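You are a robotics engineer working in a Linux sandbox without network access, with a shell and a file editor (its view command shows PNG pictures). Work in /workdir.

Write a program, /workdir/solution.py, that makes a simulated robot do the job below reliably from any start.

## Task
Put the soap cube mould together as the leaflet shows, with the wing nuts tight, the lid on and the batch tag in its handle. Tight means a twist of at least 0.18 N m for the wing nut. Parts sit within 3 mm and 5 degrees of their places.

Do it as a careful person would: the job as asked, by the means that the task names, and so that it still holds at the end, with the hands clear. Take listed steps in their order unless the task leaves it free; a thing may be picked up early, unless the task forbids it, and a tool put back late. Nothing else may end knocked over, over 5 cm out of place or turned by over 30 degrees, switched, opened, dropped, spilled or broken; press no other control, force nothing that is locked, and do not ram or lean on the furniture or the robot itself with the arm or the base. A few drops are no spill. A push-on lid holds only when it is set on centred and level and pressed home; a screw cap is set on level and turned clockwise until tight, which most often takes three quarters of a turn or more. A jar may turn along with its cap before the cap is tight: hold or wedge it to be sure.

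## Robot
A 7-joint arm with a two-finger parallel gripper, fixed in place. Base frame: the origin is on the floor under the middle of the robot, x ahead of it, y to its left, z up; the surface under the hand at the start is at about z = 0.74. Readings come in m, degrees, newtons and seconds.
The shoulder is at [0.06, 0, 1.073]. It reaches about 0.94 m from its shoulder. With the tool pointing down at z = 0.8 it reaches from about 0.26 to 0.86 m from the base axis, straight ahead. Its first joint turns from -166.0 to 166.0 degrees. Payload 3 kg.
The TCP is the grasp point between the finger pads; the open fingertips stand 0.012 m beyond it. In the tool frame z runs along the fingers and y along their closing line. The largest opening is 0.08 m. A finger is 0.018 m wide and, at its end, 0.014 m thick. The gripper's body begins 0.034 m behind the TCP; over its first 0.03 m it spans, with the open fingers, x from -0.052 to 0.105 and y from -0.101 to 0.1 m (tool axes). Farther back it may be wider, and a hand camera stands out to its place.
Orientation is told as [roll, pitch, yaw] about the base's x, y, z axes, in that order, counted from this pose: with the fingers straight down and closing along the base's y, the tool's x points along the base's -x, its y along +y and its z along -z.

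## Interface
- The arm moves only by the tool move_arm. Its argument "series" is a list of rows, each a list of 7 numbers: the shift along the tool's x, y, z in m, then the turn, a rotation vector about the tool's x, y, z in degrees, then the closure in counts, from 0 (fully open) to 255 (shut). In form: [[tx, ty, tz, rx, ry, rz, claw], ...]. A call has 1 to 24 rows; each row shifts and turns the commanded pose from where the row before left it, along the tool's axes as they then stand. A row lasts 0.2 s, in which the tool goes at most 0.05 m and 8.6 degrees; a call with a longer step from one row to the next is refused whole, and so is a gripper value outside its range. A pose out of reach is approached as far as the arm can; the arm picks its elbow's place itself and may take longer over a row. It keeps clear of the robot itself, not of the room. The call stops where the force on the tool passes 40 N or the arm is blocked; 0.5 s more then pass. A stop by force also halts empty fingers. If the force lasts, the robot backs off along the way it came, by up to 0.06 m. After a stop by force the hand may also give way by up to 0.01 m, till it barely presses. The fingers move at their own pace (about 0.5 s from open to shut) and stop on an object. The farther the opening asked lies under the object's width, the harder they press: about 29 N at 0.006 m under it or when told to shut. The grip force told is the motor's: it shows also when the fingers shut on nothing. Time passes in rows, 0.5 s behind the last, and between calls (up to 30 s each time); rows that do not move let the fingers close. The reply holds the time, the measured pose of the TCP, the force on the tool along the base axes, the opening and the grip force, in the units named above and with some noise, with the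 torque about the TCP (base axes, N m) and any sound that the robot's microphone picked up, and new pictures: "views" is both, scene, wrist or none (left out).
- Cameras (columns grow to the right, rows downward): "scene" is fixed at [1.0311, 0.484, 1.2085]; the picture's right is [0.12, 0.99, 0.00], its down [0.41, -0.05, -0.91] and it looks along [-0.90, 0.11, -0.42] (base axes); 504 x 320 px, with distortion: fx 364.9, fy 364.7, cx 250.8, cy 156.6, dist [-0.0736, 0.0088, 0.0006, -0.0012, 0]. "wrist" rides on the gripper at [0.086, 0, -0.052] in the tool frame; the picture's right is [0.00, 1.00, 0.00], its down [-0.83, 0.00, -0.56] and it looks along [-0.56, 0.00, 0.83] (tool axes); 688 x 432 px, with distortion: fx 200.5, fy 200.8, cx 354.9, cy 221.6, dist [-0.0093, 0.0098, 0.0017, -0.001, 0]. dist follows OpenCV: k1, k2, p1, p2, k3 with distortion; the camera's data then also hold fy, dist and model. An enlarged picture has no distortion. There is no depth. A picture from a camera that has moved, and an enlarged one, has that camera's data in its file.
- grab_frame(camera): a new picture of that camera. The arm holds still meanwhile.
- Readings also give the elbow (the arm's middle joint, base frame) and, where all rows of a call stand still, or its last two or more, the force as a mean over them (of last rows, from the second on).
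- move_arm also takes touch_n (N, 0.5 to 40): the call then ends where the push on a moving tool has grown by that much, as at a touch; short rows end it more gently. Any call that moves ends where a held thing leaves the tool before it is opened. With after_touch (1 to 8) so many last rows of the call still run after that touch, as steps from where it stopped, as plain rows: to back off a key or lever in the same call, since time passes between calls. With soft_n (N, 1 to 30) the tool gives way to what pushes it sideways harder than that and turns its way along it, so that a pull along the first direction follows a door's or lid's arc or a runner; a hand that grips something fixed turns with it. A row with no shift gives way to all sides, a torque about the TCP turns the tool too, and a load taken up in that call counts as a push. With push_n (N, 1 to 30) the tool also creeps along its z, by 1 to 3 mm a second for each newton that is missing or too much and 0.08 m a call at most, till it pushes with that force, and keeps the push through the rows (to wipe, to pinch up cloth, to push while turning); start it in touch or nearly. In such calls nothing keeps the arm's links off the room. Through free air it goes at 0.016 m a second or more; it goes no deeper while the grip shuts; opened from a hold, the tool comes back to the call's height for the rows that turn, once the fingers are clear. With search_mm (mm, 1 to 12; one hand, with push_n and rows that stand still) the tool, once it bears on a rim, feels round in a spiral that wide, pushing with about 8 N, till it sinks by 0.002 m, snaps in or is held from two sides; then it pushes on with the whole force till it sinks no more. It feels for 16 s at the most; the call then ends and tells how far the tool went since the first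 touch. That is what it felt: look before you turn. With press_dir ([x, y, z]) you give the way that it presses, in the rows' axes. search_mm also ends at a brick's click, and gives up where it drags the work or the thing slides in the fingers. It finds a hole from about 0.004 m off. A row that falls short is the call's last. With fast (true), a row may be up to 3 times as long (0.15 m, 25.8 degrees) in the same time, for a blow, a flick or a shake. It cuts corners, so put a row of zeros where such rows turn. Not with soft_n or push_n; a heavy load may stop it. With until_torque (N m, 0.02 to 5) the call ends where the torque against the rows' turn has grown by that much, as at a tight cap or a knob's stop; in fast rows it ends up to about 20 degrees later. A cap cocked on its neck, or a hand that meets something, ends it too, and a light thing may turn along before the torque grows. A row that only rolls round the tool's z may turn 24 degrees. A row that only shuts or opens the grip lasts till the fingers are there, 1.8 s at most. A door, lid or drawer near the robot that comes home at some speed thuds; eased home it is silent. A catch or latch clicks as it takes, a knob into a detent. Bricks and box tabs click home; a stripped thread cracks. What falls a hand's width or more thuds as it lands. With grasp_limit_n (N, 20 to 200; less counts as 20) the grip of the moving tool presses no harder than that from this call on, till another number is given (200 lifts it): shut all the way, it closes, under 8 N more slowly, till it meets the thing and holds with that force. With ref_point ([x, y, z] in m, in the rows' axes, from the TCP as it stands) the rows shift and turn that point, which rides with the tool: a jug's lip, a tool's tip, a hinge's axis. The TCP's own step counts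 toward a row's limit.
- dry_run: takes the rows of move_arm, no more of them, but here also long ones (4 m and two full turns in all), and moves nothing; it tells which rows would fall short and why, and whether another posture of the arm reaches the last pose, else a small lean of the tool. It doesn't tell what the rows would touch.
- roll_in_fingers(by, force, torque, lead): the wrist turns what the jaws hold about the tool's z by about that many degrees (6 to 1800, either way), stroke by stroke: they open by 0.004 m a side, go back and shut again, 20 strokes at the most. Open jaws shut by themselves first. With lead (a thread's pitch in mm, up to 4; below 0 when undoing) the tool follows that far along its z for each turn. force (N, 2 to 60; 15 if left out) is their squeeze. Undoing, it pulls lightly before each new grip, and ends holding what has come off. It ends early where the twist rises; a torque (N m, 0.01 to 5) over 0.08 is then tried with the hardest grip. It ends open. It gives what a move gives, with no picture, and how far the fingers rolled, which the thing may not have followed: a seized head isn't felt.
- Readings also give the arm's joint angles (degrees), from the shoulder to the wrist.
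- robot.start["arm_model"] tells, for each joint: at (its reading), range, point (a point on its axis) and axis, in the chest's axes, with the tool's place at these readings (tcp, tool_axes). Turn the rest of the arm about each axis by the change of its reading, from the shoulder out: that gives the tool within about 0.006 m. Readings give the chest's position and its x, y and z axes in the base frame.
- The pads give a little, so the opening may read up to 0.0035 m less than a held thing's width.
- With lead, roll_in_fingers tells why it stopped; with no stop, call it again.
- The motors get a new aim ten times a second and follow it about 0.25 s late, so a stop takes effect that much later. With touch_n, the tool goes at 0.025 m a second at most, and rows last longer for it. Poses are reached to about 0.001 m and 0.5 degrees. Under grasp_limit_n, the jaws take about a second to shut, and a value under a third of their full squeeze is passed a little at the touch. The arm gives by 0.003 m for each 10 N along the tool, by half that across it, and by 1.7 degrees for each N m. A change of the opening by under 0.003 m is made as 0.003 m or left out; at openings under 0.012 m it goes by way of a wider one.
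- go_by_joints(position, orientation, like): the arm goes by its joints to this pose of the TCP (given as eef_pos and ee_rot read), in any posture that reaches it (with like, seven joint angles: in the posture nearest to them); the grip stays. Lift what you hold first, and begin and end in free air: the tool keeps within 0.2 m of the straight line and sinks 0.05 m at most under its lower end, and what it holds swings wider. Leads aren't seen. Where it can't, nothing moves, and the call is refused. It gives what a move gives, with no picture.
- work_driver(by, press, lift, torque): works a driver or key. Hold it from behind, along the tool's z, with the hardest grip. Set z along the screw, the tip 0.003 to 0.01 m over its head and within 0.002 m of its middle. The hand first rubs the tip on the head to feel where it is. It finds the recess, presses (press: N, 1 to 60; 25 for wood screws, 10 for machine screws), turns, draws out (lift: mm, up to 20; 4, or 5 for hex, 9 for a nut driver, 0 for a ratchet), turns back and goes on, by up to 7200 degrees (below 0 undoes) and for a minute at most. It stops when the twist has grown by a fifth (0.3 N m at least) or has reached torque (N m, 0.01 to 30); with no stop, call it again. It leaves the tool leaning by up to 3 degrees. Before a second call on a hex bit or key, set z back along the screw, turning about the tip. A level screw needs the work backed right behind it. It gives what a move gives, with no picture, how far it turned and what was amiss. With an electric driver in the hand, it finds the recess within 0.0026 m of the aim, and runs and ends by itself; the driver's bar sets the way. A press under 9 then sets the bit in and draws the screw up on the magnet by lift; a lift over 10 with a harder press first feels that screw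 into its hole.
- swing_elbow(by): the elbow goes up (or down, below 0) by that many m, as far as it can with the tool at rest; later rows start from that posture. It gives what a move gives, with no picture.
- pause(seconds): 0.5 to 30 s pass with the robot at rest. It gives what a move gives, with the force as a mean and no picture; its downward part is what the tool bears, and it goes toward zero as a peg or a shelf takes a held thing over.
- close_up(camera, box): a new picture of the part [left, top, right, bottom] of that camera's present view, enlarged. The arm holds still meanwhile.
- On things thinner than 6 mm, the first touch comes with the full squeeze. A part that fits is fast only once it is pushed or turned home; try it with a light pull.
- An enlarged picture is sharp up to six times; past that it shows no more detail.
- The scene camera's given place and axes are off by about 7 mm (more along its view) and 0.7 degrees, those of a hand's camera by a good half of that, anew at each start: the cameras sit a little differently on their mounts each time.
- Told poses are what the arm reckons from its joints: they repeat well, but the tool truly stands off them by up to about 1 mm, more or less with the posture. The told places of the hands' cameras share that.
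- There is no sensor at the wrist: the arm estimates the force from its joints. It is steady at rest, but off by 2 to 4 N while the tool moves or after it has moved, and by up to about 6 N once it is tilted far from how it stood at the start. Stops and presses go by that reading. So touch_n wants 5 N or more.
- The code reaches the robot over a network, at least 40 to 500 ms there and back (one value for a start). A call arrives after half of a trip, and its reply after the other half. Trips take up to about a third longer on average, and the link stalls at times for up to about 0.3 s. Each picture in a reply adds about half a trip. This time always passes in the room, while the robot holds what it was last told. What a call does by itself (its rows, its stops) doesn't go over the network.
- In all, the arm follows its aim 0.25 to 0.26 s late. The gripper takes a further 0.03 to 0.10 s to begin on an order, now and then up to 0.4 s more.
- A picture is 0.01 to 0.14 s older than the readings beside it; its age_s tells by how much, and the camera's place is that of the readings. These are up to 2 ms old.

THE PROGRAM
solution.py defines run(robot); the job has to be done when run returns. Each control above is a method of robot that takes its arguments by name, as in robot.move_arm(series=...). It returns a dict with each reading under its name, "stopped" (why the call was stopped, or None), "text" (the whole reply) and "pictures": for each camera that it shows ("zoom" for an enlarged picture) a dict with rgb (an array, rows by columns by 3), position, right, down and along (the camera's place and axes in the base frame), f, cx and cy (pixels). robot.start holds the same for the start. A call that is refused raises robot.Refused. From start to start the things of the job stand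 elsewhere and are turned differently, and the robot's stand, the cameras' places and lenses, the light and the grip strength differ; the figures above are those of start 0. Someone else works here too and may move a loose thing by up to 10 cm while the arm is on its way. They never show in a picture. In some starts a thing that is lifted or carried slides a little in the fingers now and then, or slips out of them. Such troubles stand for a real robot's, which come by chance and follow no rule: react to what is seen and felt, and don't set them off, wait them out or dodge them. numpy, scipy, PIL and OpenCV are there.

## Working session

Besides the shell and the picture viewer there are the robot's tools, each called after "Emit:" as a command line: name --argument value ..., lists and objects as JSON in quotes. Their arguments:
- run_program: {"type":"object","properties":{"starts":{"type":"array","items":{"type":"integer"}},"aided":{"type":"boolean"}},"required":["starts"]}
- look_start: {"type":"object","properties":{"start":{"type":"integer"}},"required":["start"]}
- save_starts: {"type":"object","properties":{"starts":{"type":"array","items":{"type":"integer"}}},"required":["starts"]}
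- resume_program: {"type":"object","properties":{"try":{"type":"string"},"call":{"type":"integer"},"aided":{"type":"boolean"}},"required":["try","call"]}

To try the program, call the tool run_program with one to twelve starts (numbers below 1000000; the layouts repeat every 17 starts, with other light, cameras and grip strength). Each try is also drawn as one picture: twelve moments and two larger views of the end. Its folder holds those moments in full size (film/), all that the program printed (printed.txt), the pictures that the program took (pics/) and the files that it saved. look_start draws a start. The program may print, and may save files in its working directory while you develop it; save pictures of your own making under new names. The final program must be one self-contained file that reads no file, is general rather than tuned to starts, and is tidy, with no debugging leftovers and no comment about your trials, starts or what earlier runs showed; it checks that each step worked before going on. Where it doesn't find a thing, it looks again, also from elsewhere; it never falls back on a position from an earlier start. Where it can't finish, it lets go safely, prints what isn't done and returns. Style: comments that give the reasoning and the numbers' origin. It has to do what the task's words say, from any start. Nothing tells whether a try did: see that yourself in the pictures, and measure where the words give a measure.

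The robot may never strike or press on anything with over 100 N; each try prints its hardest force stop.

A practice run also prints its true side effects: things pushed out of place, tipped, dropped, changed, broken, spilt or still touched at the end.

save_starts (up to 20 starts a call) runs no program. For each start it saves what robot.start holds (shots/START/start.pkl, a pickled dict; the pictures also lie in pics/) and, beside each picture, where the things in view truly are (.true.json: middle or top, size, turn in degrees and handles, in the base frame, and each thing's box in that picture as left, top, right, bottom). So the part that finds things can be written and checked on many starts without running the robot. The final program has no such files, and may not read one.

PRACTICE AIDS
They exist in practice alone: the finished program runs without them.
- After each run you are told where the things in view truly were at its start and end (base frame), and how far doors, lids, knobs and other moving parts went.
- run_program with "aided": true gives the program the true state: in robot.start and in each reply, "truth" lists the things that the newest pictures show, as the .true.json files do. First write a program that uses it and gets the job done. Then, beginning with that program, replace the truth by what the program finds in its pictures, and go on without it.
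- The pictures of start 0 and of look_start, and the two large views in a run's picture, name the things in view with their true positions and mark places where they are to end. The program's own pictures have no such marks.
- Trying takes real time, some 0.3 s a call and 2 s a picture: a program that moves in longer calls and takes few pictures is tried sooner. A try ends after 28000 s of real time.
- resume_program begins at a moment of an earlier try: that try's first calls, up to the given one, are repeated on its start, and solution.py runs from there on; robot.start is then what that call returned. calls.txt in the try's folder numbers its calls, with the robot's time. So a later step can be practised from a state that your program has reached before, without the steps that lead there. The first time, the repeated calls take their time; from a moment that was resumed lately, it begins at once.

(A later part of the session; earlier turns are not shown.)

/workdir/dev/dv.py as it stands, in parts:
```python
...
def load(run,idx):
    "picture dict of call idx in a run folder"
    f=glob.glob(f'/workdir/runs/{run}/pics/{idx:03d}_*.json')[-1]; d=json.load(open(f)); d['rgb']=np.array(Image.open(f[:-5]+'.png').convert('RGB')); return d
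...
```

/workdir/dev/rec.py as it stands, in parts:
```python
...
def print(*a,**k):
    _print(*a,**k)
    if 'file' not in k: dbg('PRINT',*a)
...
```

Emit:
run_program --starts '[143,144,145,146,147,148,149,150,151,152,153,154]'

```text
start 143: the program ran to its end; ended at 2610 s after 1257 calls; force stops 0; side effects: none; picture: runs/065_start143/film.png
truly, at the start (base frame, m): cube mould base middle [0.145, 0.729, 0.793], turned -2.0 degrees; long mould wall middle [-0.139, 0.635, 0.774], turned -2.0 degrees; short mould wall middle [0.497, 0.65, 0.774], turned -92.0 degrees; long divider middle [0.443, 0.797, 0.771], turned -2.0 degrees; clamp bar middle [0.14, 0.594, 0.762], turned 88.0 degrees; long mould wall middle [-0.141, 0.58, 0.774], turned 178.0 degrees; short mould wall middle [0.542, 0.648, 0.774], turned 88.0 degrees; long divider middle [0.441, 0.755, 0.771], turned -2.0 degrees; clamp bar middle [0.137, 0.532, 0.762], turned 88.0 degrees; short divider middle [0.327, 0.656, 0.771], turned 88.0 degrees; short divider middle [0.368, 0.655, 0.771], turned 88.0 degrees; short divider middle [0.409, 0.653, 0.771], turned 88.0 degrees; short divider middle [0.45, 0.652, 0.771], turned 88.0 degrees; mould lid middle [-0.18, 0.781, 0.767], turned -94.0 degrees; batch tag middle [0.507, 0.534, 0.774], turned -2.0 degrees; wing nut middle [0.288, 0.494, 0.758], turned 55.0 degrees
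truly, at the end (base frame, m): cube mould base middle [0.145, 0.726, 0.793], turned -3.0 degrees; long mould wall middle [0.149, 0.796, 0.794], turned -3.0 degrees; short mould wall middle [0.251, 0.72, 0.794], turned -93.0 degrees; long divider middle [0.144, 0.706, 0.791], turned -3.0 degrees; clamp bar middle [0.269, 0.719, 0.824], turned -3.0 degrees; long mould wall middle [0.141, 0.656, 0.794], turned 177.0 degrees; short mould wall middle [0.04, 0.733, 0.794], turned 87.0 degrees; long divider middle [0.146, 0.747, 0.791], turned -3.0 degrees; clamp bar middle [0.02, 0.733, 0.824], turned 177.0 degrees; short divider middle [0.084, 0.73, 0.791], turned -93.0 degrees; short divider middle [0.125, 0.727, 0.791], turned -93.0 degrees; short divider middle [0.165, 0.725, 0.791], turned 87.0 degrees; short divider middle [0.205, 0.722, 0.791], turned 87.0 degrees; mould lid middle [-0.181, 0.78, 0.767], turned -94.0 degrees; batch tag middle [0.506, 0.527, 0.774], turned -3.0 degrees; wing nut middle [0.273, 0.788, 0.838], turned 45.0 degrees
a wing nut has swivelled in the fingers; looking again
no wing nut was found; looking again
no wing nut was found; looking again
no wing nut was found; looking again
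no wing nut was found; looking again
no wing nut was found; looking again
no wing nut was found; looking again
no wing nut was found; looking again
Stopped: no wing nut was found. Not done: wing nut, lid, batch tag.
real s 3735 cpu 632

start 144: the program ran to its end; ended at 2488 s after 1212 calls; force stops 0; side effects: none; picture: runs/065_start144/film.png
truly, at the start (base frame, m): cube mould base middle [0.1, 0.706, 0.793], turned 0.0 degrees; long mould wall middle [-0.18, 0.6, 0.774], turned 0.0 degrees; short mould wall middle [0.455, 0.642, 0.774], turned -90.0 degrees; long divider middle [0.394, 0.787, 0.771], turned 0.0 degrees; clamp bar middle [0.1, 0.571, 0.762], turned 90.0 degrees; long mould wall middle [-0.137, 0.505, 0.774], turned -179.0 degrees; short mould wall middle [0.5, 0.642, 0.774], turned 90.0 degrees; long divider middle [0.395, 0.745, 0.771], turned 0.0 degrees; clamp bar middle [0.1, 0.509, 0.762], turned 90.0 degrees; short divider middle [0.285, 0.642, 0.771], turned 90.0 degrees; short divider middle [0.326, 0.642, 0.771], turned 90.0 degrees; short divider middle [0.367, 0.642, 0.771], turned 90.0 degrees; short divider middle [0.408, 0.642, 0.771], turned 90.0 degrees; mould lid middle [-0.182, 0.752, 0.767], turned 90.0 degrees; batch tag middle [0.47, 0.527, 0.774], turned 0.0 degrees; wing nut middle [0.237, 0.586, 0.758], turned 98.0 degrees
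truly, at the end (base frame, m): cube mould base middle [0.1, 0.707, 0.793], turned 0.0 degrees; long mould wall middle [0.1, 0.777, 0.794], turned 0.0 degrees; short mould wall middle [0.206, 0.707, 0.794], turned -91.0 degrees; long divider middle [0.1, 0.687, 0.791], turned 0.0 degrees; clamp bar middle [0.224, 0.707, 0.824], turned 0.0 degrees; long mould wall middle [0.1, 0.637, 0.794], turned 180.0 degrees; short mould wall middle [-0.006, 0.708, 0.794], turned 89.0 degrees; long divider middle [0.101, 0.728, 0.791], turned 0.0 degrees; clamp bar middle [-0.024, 0.706, 0.824], turned -180.0 degrees; short divider middle [0.04, 0.708, 0.791], turned -90.0 degrees; short divider middle [0.08, 0.707, 0.791], turned -91.0 degrees; short divider middle [0.121, 0.707, 0.791], turned 90.0 degrees; short divider middle [0.161, 0.707, 0.791], turned 90.0 degrees; mould lid middle [0.101, 0.707, 0.832], turned -180.0 degrees; batch tag middle [0.101, 0.707, 0.861], turned 0.0 degrees; wing nut middle [-0.024, 0.777, 0.838], turned -9.0 degrees
the arm was stopped on its way: stopped in row 5: the held thing left the tool; the commanded pose is now the measured one; looking again
the fingers missed the wing nut; looking again
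the hand met something over a wing nut; looking again
the hand met something over a wing nut; looking again
the hand met something over a wing nut; looking again
the arm was stopped on its way: the held thing left the tool; the commanded pose is now the measured one; looking again
real s 3778 cpu 604

start 145: the program ran to its end; ended at 1928 s after 1008 calls; force stops 0; side effects: none; picture: runs/065_start145/film.png
truly, at the start (base frame, m): cube mould base middle [0.411, 0.601, 0.793], turned -45.0 degrees; long mould wall middle [0.139, 0.724, 0.774], turned -45.0 degrees; short mould wall middle [0.617, 0.304, 0.774], turned -135.0 degrees; long divider middle [0.677, 0.449, 0.771], turned -45.0 degrees; clamp bar middle [0.316, 0.505, 0.762], turned 45.0 degrees; long mould wall middle [0.1, 0.685, 0.774], turned 135.0 degrees; short mould wall middle [0.649, 0.272, 0.774], turned 45.0 degrees; long divider middle [0.647, 0.419, 0.771], turned -45.0 degrees; clamp bar middle [0.272, 0.461, 0.762], turned 45.0 degrees; short divider middle [0.496, 0.424, 0.771], turned 45.0 degrees; short divider middle [0.525, 0.395, 0.771], turned 45.0 degrees; short divider middle [0.554, 0.366, 0.771], turned 45.0 degrees; short divider middle [0.583, 0.337, 0.771], turned 45.0 degrees; mould lid middle [0.237, 0.827, 0.767], turned -47.0 degrees; batch tag middle [0.546, 0.212, 0.774], turned -45.0 degrees; wing nut middle [0.165, 0.527, 0.758], turned -106.0 degrees
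truly, at the end (base frame, m): cube mould base middle [0.41, 0.601, 0.793], turned -45.0 degrees; long mould wall middle [0.46, 0.652, 0.794], turned -45.0 degrees; short mould wall middle [0.486, 0.529, 0.794], turned -134.0 degrees; long divider middle [0.396, 0.588, 0.791], turned -44.0 degrees; clamp bar middle [0.499, 0.514, 0.824], turned -45.0 degrees; long mould wall middle [0.361, 0.552, 0.794], turned 135.0 degrees; short mould wall middle [0.335, 0.677, 0.794], turned 46.0 degrees; long divider middle [0.425, 0.617, 0.791], turned -44.0 degrees; clamp bar middle [0.322, 0.689, 0.824], turned -45.0 degrees; short divider middle [0.368, 0.645, 0.791], turned -135.0 degrees; short divider middle [0.396, 0.616, 0.791], turned 46.0 degrees; short divider middle [0.425, 0.589, 0.791], turned 45.0 degrees; short divider middle [0.454, 0.56, 0.791], turned 45.0 degrees; mould lid middle [0.41, 0.601, 0.832], turned -45.0 degrees; batch tag middle [0.411, 0.601, 0.861], turned -45.0 degrees; wing nut middle [0.548, 0.564, 0.838], turned -53.0 degrees
the fingers missed the long wall; looking again
the fingers missed the lid; looking again
real s 3072 cpu 386

start 146: the program ran to its end; ended at 2011 s after 1086 calls; force stops 0; side effects: none; picture: runs/065_start146/film.png
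truly, at the start (base frame, m): cube mould base middle [0.154, 0.721, 0.793], turned 0.0 degrees; long mould wall middle [-0.125, 0.615, 0.774], turned 0.0 degrees; short mould wall middle [0.509, 0.658, 0.774], turned -90.0 degrees; long divider middle [0.449, 0.802, 0.771], turned 0.0 degrees; clamp bar middle [0.155, 0.586, 0.762], turned 90.0 degrees; long mould wall middle [-0.161, 0.526, 0.774], turned 24.0 degrees; short mould wall middle [0.555, 0.658, 0.774], turned 90.0 degrees; long divider middle [0.449, 0.76, 0.771], turned 0.0 degrees; clamp bar middle [0.155, 0.524, 0.762], turned 90.0 degrees; short divider middle [0.34, 0.657, 0.771], turned 90.0 degrees; short divider middle [0.381, 0.657, 0.771], turned 90.0 degrees; short divider middle [0.422, 0.657, 0.771], turned 90.0 degrees; short divider middle [0.463, 0.657, 0.771], turned 90.0 degrees; mould lid middle [-0.187, 0.769, 0.767], turned 107.0 degrees; batch tag middle [0.525, 0.543, 0.774], turned 0.0 degrees; wing nut middle [0.421, 0.476, 0.747], turned -7.0 degrees
truly, at the end (base frame, m): cube mould base middle [0.156, 0.721, 0.793], turned 0.0 degrees; long mould wall middle [0.156, 0.791, 0.794], turned 0.0 degrees; short mould wall middle [0.262, 0.722, 0.794], turned -90.0 degrees; long divider middle [0.156, 0.701, 0.791], turned 0.0 degrees; clamp bar middle [0.281, 0.72, 0.824], turned 0.0 degrees; long mould wall middle [0.156, 0.651, 0.794], turned 180.0 degrees; short mould wall middle [0.051, 0.722, 0.794], turned 90.0 degrees; long divider middle [0.156, 0.742, 0.791], turned 0.0 degrees; clamp bar middle [0.032, 0.721, 0.824], turned 0.0 degrees; short divider middle [0.095, 0.722, 0.791], turned -90.0 degrees; short divider middle [0.136, 0.722, 0.791], turned -90.0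 degrees; short divider middle [0.176, 0.722, 0.791], turned 90.0 degrees; short divider middle [0.217, 0.722, 0.791], turned 90.0 degrees; mould lid middle [0.156, 0.72, 0.832], turned -180.0 degrees; batch tag middle [0.157, 0.721, 0.861], turned 0.0 degrees; wing nut middle [0.031, 0.791, 0.838], turned -5.0 degrees
the fingers missed the short divider; looking again
the arm was stopped on its way: the held thing left the tool; the commanded pose is now the measured one; looking again
a wing nut is not where it was set down; looking again
real s 3287 cpu 473

start 147: the program ran to its end; ended at 1661 s after 870 calls; force stops 0; side effects: none; picture: runs/065_start147/film.png
truly, at the start (base frame, m): cube mould base middle [0.2, 0.614, 0.793], turned 0.0 degrees; long mould wall middle [-0.079, 0.507, 0.774], turned 0.0 degrees; short mould wall middle [0.555, 0.552, 0.774], turned -90.0 degrees; long divider middle [0.494, 0.697, 0.771], turned 0.0 degrees; clamp bar middle [0.201, 0.479, 0.762], turned 90.0 degrees; long mould wall middle [-0.079, 0.452, 0.774], turned -180.0 degrees; short mould wall middle [0.601, 0.553, 0.774], turned 90.0 degrees; long divider middle [0.495, 0.655, 0.771], turned 0.0 degrees; clamp bar middle [0.202, 0.417, 0.762], turned 90.0 degrees; short divider middle [0.386, 0.551, 0.771], turned 90.0 degrees; short divider middle [0.427, 0.551, 0.771], turned 90.0 degrees; short divider middle [0.468, 0.552, 0.771], turned 90.0 degrees; short divider middle [0.509, 0.552, 0.771], turned 90.0 degrees; mould lid middle [-0.112, 0.677, 0.767], turned -92.0 degrees; batch tag middle [0.572, 0.437, 0.774], turned 0.0 degrees; wing nut middle [0.337, 0.44, 0.758], turned 90.0 degrees
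truly, at the end (base frame, m): cube mould base middle [0.2, 0.614, 0.793], turned 1.0 degrees; long mould wall middle [0.2, 0.684, 0.794], turned 1.0 degrees; short mould wall middle [0.306, 0.615, 0.794], turned -90.0 degrees; long divider middle [0.2, 0.594, 0.791], turned 0.0 degrees; clamp bar middle [0.325, 0.616, 0.824], turned 1.0 degrees; long mould wall middle [0.201, 0.544, 0.794], turned -180.0 degrees; short mould wall middle [0.095, 0.614, 0.794], turned 91.0 degrees; long divider middle [0.2, 0.635, 0.791], turned 0.0 degrees; clamp bar middle [0.075, 0.614, 0.824], turned 0.0 degrees; short divider middle [0.139, 0.615, 0.791], turned -90.0 degrees; short divider middle [0.18, 0.615, 0.791], turned -90.0 degrees; short divider middle [0.221, 0.615, 0.791], turned 90.0 degrees; short divider middle [0.261, 0.615, 0.791], turned 90.0 degrees; mould lid middle [0.2, 0.614, 0.832], turned -179.0 degrees; batch tag middle [0.2, 0.614, 0.861], turned 1.0 degrees; wing nut middle [0.325, 0.545, 0.838], turned -41.0 degrees
real s 2802 cpu 298

start 148: the program ran to its end; ended at 1931 s after 964 calls; force stops 0; side effects: none; picture: runs/065_start148/film.png
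truly, at the start (base frame, m): cube mould base middle [0.215, 0.62, 0.793], turned 0.0 degrees; long mould wall middle [-0.065, 0.515, 0.774], turned 0.0 degrees; short mould wall middle [0.57, 0.555, 0.774], turned -90.0 degrees; long divider middle [0.51, 0.7, 0.771], turned 0.0 degrees; clamp bar middle [0.215, 0.485, 0.762], turned 90.0 degrees; long mould wall middle [-0.151, 0.42, 0.774], turned 4.0 degrees; short mould wall middle [0.615, 0.555, 0.774], turned 90.0 degrees; long divider middle [0.51, 0.658, 0.771], turned 0.0 degrees; clamp bar middle [0.215, 0.423, 0.762], turned 90.0 degrees; short divider middle [0.4, 0.555, 0.771], turned 90.0 degrees; short divider middle [0.441, 0.555, 0.771], turned 90.0 degrees; short divider middle [0.482, 0.555, 0.771], turned 90.0 degrees; short divider middle [0.523, 0.555, 0.771], turned 90.0 degrees; mould lid middle [-0.097, 0.665, 0.767], turned -158.0 degrees; batch tag middle [0.585, 0.44, 0.774], turned 0.0 degrees; wing nut middle [0.355, 0.405, 0.758], turned -128.0 degrees
truly, at the end (base frame, m): cube mould base middle [0.216, 0.62, 0.793], turned 0.0 degrees; long mould wall middle [0.216, 0.69, 0.794], turned 0.0 degrees; short mould wall middle [0.322, 0.621, 0.794], turned -90.0 degrees; long divider middle [0.216, 0.599, 0.791], turned 0.0 degrees; clamp bar middle [0.341, 0.62, 0.824], turned 0.0 degrees; long mould wall middle [0.216, 0.55, 0.794], turned 180.0 degrees; short mould wall middle [0.11, 0.619, 0.794], turned 90.0 degrees; long divider middle [0.216, 0.64, 0.791], turned 0.0 degrees; clamp bar middle [0.091, 0.619, 0.824], turned 180.0 degrees; short divider middle [0.155, 0.62, 0.791], turned 90.0 degrees; short divider middle [0.195, 0.62, 0.791], turned 90.0 degrees; short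 divider middle [0.237, 0.621, 0.791], turned 90.0 degrees; short divider middle [0.276, 0.62, 0.791], turned 90.0 degrees; mould lid middle [0.216, 0.62, 0.832], turned -180.0 degrees; batch tag middle [0.215, 0.62, 0.861], turned 0.0 degrees; wing nut middle [0.34, 0.69, 0.838], turned -34.0 degrees
the arm found no way to a pose; looking again
real s 3057 cpu 383

start 149: the program ran to its end; ended at 1819 s after 925 calls; force stops 0; side effects: none; picture: runs/065_start149/film.png
truly, at the start (base frame, m): cube mould base middle [0.165, 0.72, 0.793], turned 0.0 degrees; long mould wall middle [-0.115, 0.615, 0.774], turned 0.0 degrees; short mould wall middle [0.52, 0.655, 0.774], turned -90.0 degrees; long divider middle [0.46, 0.8, 0.771], turned 0.0 degrees; clamp bar middle [0.165, 0.585, 0.762], turned 90.0 degrees; long mould wall middle [-0.19, 0.533, 0.774], turned 12.0 degrees; short mould wall middle [0.565, 0.655, 0.774], turned 90.0 degrees; long divider middle [0.46, 0.758, 0.771], turned 0.0 degrees; clamp bar middle [0.165, 0.523, 0.762], turned 90.0 degrees; short divider middle [0.35, 0.655, 0.771], turned 90.0 degrees; short divider middle [0.391, 0.655, 0.771], turned 90.0 degrees; short divider middle [0.432, 0.655, 0.771], turned 90.0 degrees; short divider middle [0.473, 0.655, 0.771], turned 90.0 degrees; mould lid middle [-0.134, 0.735, 0.767], turned -9.0 degrees; batch tag middle [0.535, 0.54, 0.774], turned 0.0 degrees; wing nut middle [0.297, 0.479, 0.751], turned -116.0 degrees
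truly, at the end (base frame, m): cube mould base middle [0.165, 0.717, 0.793], turned -1.0 degrees; long mould wall middle [0.166, 0.787, 0.794], turned -1.0 degrees; short mould wall middle [0.272, 0.717, 0.794], turned -91.0 degrees; long divider middle [0.166, 0.697, 0.791], turned -1.0 degrees; clamp bar middle [0.29, 0.716, 0.824], turned -1.0 degrees; long mould wall middle [0.165, 0.647, 0.794], turned 179.0 degrees; short mould wall middle [0.06, 0.719, 0.794], turned 90.0 degrees; long divider middle [0.166, 0.738, 0.791], turned -1.0 degrees; clamp bar middle [0.04, 0.718, 0.824], turned 179.0 degrees; short divider middle [0.105, 0.719, 0.791], turned -91.0 degrees; short divider middle [0.146, 0.718, 0.791], turned -91.0 degrees; short divider middle [0.186, 0.717, 0.791], turned 89.0 degrees; short divider middle [0.227, 0.717, 0.791], turned 89.0 degrees; mould lid middle [0.166, 0.717, 0.832], turned -1.0 degrees; batch tag middle [0.166, 0.718, 0.861], turned -1.0 degrees; wing nut middle [0.289, 0.646, 0.838], turned -26.0 degrees
the batch tag is not where it was; looking again
real s 2913 cpu 318

start 150: the program ran to its end; ended at 1845 s after 982 calls; force stops 0; side effects: none; picture: runs/065_start150/film.png
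truly, at the start (base frame, m): cube mould base middle [0.165, 0.72, 0.793], turned 0.0 degrees; long mould wall middle [-0.115, 0.615, 0.774], turned 0.0 degrees; short mould wall middle [0.52, 0.655, 0.774], turned -90.0 degrees; long divider middle [0.46, 0.8, 0.771], turned 0.0 degrees; clamp bar middle [0.165, 0.585, 0.762], turned 90.0 degrees; long mould wall middle [-0.115, 0.56, 0.774], turned 180.0 degrees; short mould wall middle [0.565, 0.655, 0.774], turned 90.0 degrees; long divider middle [0.46, 0.758, 0.771], turned 0.0 degrees; clamp bar middle [0.165, 0.523, 0.762], turned 90.0 degrees; short divider middle [0.35, 0.655, 0.771], turned 90.0 degrees; short divider middle [0.391, 0.655, 0.771], turned 90.0 degrees; short divider middle [0.432, 0.655, 0.771], turned 90.0 degrees; short divider middle [0.473, 0.655, 0.771], turned 90.0 degrees; mould lid middle [-0.19, 0.776, 0.767], turned 131.0 degrees; batch tag middle [0.535, 0.54, 0.774], turned 0.0 degrees; wing nut middle [0.3, 0.545, 0.758], turned 90.0 degrees
truly, at the end (base frame, m): cube mould base middle [0.166, 0.714, 0.793], turned -1.0 degrees; long mould wall middle [0.167, 0.784, 0.794], turned -1.0 degrees; short mould wall middle [0.272, 0.714, 0.794], turned -91.0 degrees; long divider middle [0.166, 0.694, 0.791], turned -1.0 degrees; clamp bar middle [0.29, 0.713, 0.824], turned -1.0 degrees; long mould wall middle [0.166, 0.644, 0.794], turned 179.0 degrees; short mould wall middle [0.06, 0.716, 0.794], turned 89.0 degrees; long divider middle [0.166, 0.735, 0.791], turned -1.0 degrees; clamp bar middle [0.042, 0.716, 0.824], turned 179.0 degrees; short divider middle [0.106, 0.716, 0.791], turned -91.0 degrees; short divider middle [0.147, 0.715, 0.791], turned -91.0 degrees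; short divider middle [0.186, 0.715, 0.791], turned 89.0 degrees; short divider middle [0.227, 0.714, 0.791], turned 89.0 degrees; mould lid middle [0.167, 0.714, 0.832], turned 179.0 degrees; batch tag middle [0.167, 0.714, 0.861], turned -1.0 degrees; wing nut middle [0.042, 0.786, 0.838], turned -180.0 degrees
the short divider is not where it was; looking again
real s 3143 cpu 365

start 151: the program ran to its end; ended at 1823 s after 990 calls; force stops 0; side effects: none; picture: runs/065_start151/film.png
truly, at the start (base frame, m): cube mould base middle [0.107, 0.63, 0.793], turned 0.0 degrees; long mould wall middle [-0.27, 0.539, 0.774], turned -177.0 degrees; short mould wall middle [0.462, 0.565, 0.774], turned -90.0 degrees; long divider middle [0.402, 0.71, 0.771], turned 0.0 degrees; clamp bar middle [0.107, 0.495, 0.762], turned 90.0 degrees; long mould wall middle [-0.173, 0.47, 0.774], turned 180.0 degrees; short mould wall middle [0.507, 0.565, 0.774], turned 90.0 degrees; long divider middle [0.402, 0.668, 0.771], turned 0.0 degrees; clamp bar middle [0.107, 0.433, 0.762], turned 90.0 degrees; short divider middle [0.292, 0.565, 0.771], turned 90.0 degrees; short divider middle [0.333, 0.565, 0.771], turned 90.0 degrees; short divider middle [0.374, 0.565, 0.771], turned 90.0 degrees; short divider middle [0.415, 0.565, 0.771], turned 90.0 degrees; mould lid middle [-0.245, 0.724, 0.767], turned -48.0 degrees; batch tag middle [0.477, 0.45, 0.774], turned 0.0 degrees; wing nut middle [0.291, 0.407, 0.758], turned -127.0 degrees
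truly, at the end (base frame, m): cube mould base middle [0.107, 0.63, 0.793], turned 0.0 degrees; long mould wall middle [0.107, 0.56, 0.794], turned 180.0 degrees; short mould wall middle [0.212, 0.63, 0.794], turned -90.0 degrees; long divider middle [0.107, 0.61, 0.791], turned 0.0 degrees; clamp bar middle [0.232, 0.629, 0.824], turned 0.0 degrees; long mould wall middle [0.107, 0.7, 0.794], turned 0.0 degrees; short mould wall middle [0.001, 0.631, 0.794], turned 90.0 degrees; long divider middle [0.107, 0.651, 0.791], turned 0.0 degrees; clamp bar middle [-0.017, 0.631, 0.824], turned 0.0 degrees; short divider middle [0.045, 0.63, 0.791], turned -90.0 degrees; short divider middle [0.087, 0.631, 0.791], turned 90.0 degrees; short divider middle [0.127, 0.63, 0.791], turned 90.0 degrees; short divider middle [0.168, 0.631, 0.791], turned 90.0 degrees; mould lid middle [0.107, 0.63, 0.832], turned 0.0 degrees; batch tag middle [0.107, 0.63, 0.861], turned 0.0 degrees; wing nut middle [0.232, 0.7, 0.838], turned -33.0 degrees
the wing nut is not seen in the hand; looking again
real s 2948 cpu 393

start 152: the program ran to its end; ended at 2064 s after 1140 calls; force stops 0; side effects: none; picture: runs/065_start152/film.png
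truly, at the start (base frame, m): cube mould base middle [0.215, 0.67, 0.793], turned 0.0 degrees; long mould wall middle [-0.151, 0.554, 0.774], turned -3.0 degrees; short mould wall middle [0.57, 0.605, 0.774], turned -90.0 degrees; long divider middle [0.51, 0.75, 0.771], turned 0.0 degrees; clamp bar middle [0.215, 0.535, 0.762], turned 90.0 degrees; long mould wall middle [-0.149, 0.477, 0.774], turned -10.0 degrees; short mould wall middle [0.615, 0.605, 0.774], turned 90.0 degrees; long divider middle [0.51, 0.708, 0.771], turned 0.0 degrees; clamp bar middle [0.215, 0.473, 0.762], turned 90.0 degrees; short divider middle [0.4, 0.605, 0.771], turned 90.0 degrees; short divider middle [0.441, 0.605, 0.771], turned 90.0 degrees; short divider middle [0.482, 0.605, 0.771], turned 90.0 degrees; short divider middle [0.523, 0.605, 0.771], turned 90.0 degrees; mould lid middle [-0.14, 0.731, 0.767], turned -53.0 degrees; batch tag middle [0.585, 0.49, 0.774], turned 0.0 degrees; wing nut middle [0.64, 0.42, 0.747], turned 5.0 degrees
truly, at the end (base frame, m): cube mould base middle [0.215, 0.67, 0.793], turned 0.0 degrees; long mould wall middle [0.216, 0.741, 0.794], turned 0.0 degrees; short mould wall middle [0.321, 0.671, 0.794], turned -90.0 degrees; long divider middle [0.216, 0.65, 0.791], turned 0.0 degrees; clamp bar middle [0.34, 0.67, 0.824], turned 0.0 degrees; long mould wall middle [0.216, 0.6, 0.794], turned 180.0 degrees; short mould wall middle [0.11, 0.672, 0.794], turned 90.0 degrees; long divider middle [0.216, 0.691, 0.791], turned 0.0 degrees; clamp bar middle [0.09, 0.671, 0.824], turned 0.0 degrees; short divider middle [0.154, 0.671, 0.791], turned -90.0 degrees; short divider middle [0.195, 0.671, 0.791], turned -90.0 degrees; short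 divider middle [0.236, 0.671, 0.791], turned 90.0 degrees; short divider middle [0.277, 0.671, 0.791], turned 90.0 degrees; mould lid middle [0.216, 0.671, 0.832], turned 0.0 degrees; batch tag middle [0.216, 0.672, 0.861], turned 0.0 degrees; wing nut middle [0.091, 0.741, 0.838], turned 173.0 degrees
the fingers missed the short divider; looking again
the fingers missed the clamp bar; looking again
the wing nut is not seen in the hand; looking again
real s 3338 cpu 457

start 153: the program ran to its end; ended at 2359 s after 1220 calls; force stops 0; side effects: none; picture: runs/065_start153/film.png
truly, at the start (base frame, m): cube mould base middle [0.165, 0.67, 0.793], turned 0.0 degrees; long mould wall middle [-0.115, 0.565, 0.774], turned 0.0 degrees; short mould wall middle [0.52, 0.605, 0.774], turned -90.0 degrees; long divider middle [0.46, 0.75, 0.771], turned 0.0 degrees; clamp bar middle [0.165, 0.535, 0.762], turned 90.0 degrees; long mould wall middle [-0.115, 0.51, 0.774], turned 180.0 degrees; short mould wall middle [0.565, 0.605, 0.774], turned 90.0 degrees; long divider middle [0.46, 0.708, 0.771], turned 0.0 degrees; clamp bar middle [0.165, 0.473, 0.762], turned 90.0 degrees; short divider middle [0.35, 0.605, 0.771], turned 90.0 degrees; short divider middle [0.391, 0.605, 0.771], turned 90.0 degrees; short divider middle [0.432, 0.605, 0.771], turned 90.0 degrees; short divider middle [0.473, 0.605, 0.771], turned 90.0 degrees; mould lid middle [-0.167, 0.719, 0.767], turned 18.0 degrees; batch tag middle [0.535, 0.49, 0.774], turned 0.0 degrees; wing nut middle [0.452, 0.469, 0.758], turned 166.0 degrees
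truly, at the end (base frame, m): cube mould base middle [0.165, 0.67, 0.793], turned 0.0 degrees; long mould wall middle [0.166, 0.741, 0.794], turned 0.0 degrees; short mould wall middle [0.272, 0.671, 0.794], turned -90.0 degrees; long divider middle [0.165, 0.65, 0.791], turned 0.0 degrees; clamp bar middle [0.29, 0.669, 0.824], turned 0.0 degrees; long mould wall middle [0.165, 0.6, 0.794], turned 180.0 degrees; short mould wall middle [0.059, 0.672, 0.794], turned 90.0 degrees; long divider middle [0.165, 0.691, 0.791], turned 0.0 degrees; clamp bar middle [0.04, 0.671, 0.824], turned 0.0 degrees; short divider middle [0.105, 0.672, 0.791], turned -90.0 degrees; short divider middle [0.145, 0.671, 0.791], turned -90.0 degrees; short divider middle [0.186, 0.671, 0.791], turned 90.0 degrees; short divider middle [0.226, 0.67, 0.791], turned 90.0 degrees; mould lid middle [0.165, 0.671, 0.832], turned 0.0 degrees; batch tag middle [0.165, 0.671, 0.861], turned 0.0 degrees; wing nut middle [0.04, 0.601, 0.838], turned -9.0 degrees
the arm was stopped on its way: stopped in row 5: the held thing left the tool; the commanded pose is now the measured one; looking again
the fingers missed the short divider; looking again
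no grasp on the short divider serves at its seat; looking again
the short divider is not where it was; looking again
the fingers missed the short divider; looking again
real s 3494 cpu 473

start 154: the program ran to its end; ended at 1682 s after 863 calls; force stops 0; side effects: none; picture: runs/065_start154/film.png
truly, at the start (base frame, m): cube mould base middle [0.16, 0.622, 0.793], turned 0.0 degrees; long mould wall middle [-0.158, 0.519, 0.774], turned -3.0 degrees; short mould wall middle [0.515, 0.557, 0.774], turned -90.0 degrees; long divider middle [0.455, 0.702, 0.771], turned 0.0 degrees; clamp bar middle [0.16, 0.487, 0.762], turned 90.0 degrees; long mould wall middle [-0.097, 0.415, 0.774], turned -8.0 degrees; short mould wall middle [0.56, 0.558, 0.774], turned 90.0 degrees; long divider middle [0.455, 0.66, 0.771], turned 0.0 degrees; clamp bar middle [0.16, 0.425, 0.762], turned 90.0 degrees; short divider middle [0.345, 0.557, 0.771], turned 90.0 degrees; short divider middle [0.386, 0.557, 0.771], turned 90.0 degrees; short divider middle [0.427, 0.557, 0.771], turned 90.0 degrees; short divider middle [0.468, 0.557, 0.771], turned 90.0 degrees; mould lid middle [-0.13, 0.685, 0.767], turned -8.0 degrees; batch tag middle [0.53, 0.443, 0.774], turned 0.0 degrees; wing nut middle [0.347, 0.442, 0.758], turned -175.0 degrees
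truly, at the end (base frame, m): cube mould base middle [0.161, 0.621, 0.793], turned 0.0 degrees; long mould wall middle [0.161, 0.692, 0.794], turned 0.0 degrees; short mould wall middle [0.267, 0.622, 0.794], turned -90.0 degrees; long divider middle [0.161, 0.601, 0.791], turned 0.0 degrees; clamp bar middle [0.285, 0.62, 0.824], turned -1.0 degrees; long mould wall middle [0.161, 0.551, 0.794], turned 180.0 degrees; short mould wall middle [0.055, 0.623, 0.794], turned 90.0 degrees; long divider middle [0.161, 0.642, 0.791], turned 0.0 degrees; clamp bar middle [0.036, 0.622, 0.824], turned 180.0 degrees; short divider middle [0.101, 0.623, 0.791], turned -90.0 degrees; short divider middle [0.141, 0.622, 0.791], turned 90.0 degrees; short divider middle [0.181, 0.622, 0.791], turned 90.0 degrees; short divider middle [0.221, 0.621, 0.791], turned 90.0 degrees; mould lid middle [0.161, 0.621, 0.832], turned 0.0 degrees; batch tag middle [0.161, 0.621, 0.861], turned 0.0 degrees; wing nut middle [0.036, 0.692, 0.838], turned 6.0 degrees
real s 2825 cpu 292
```

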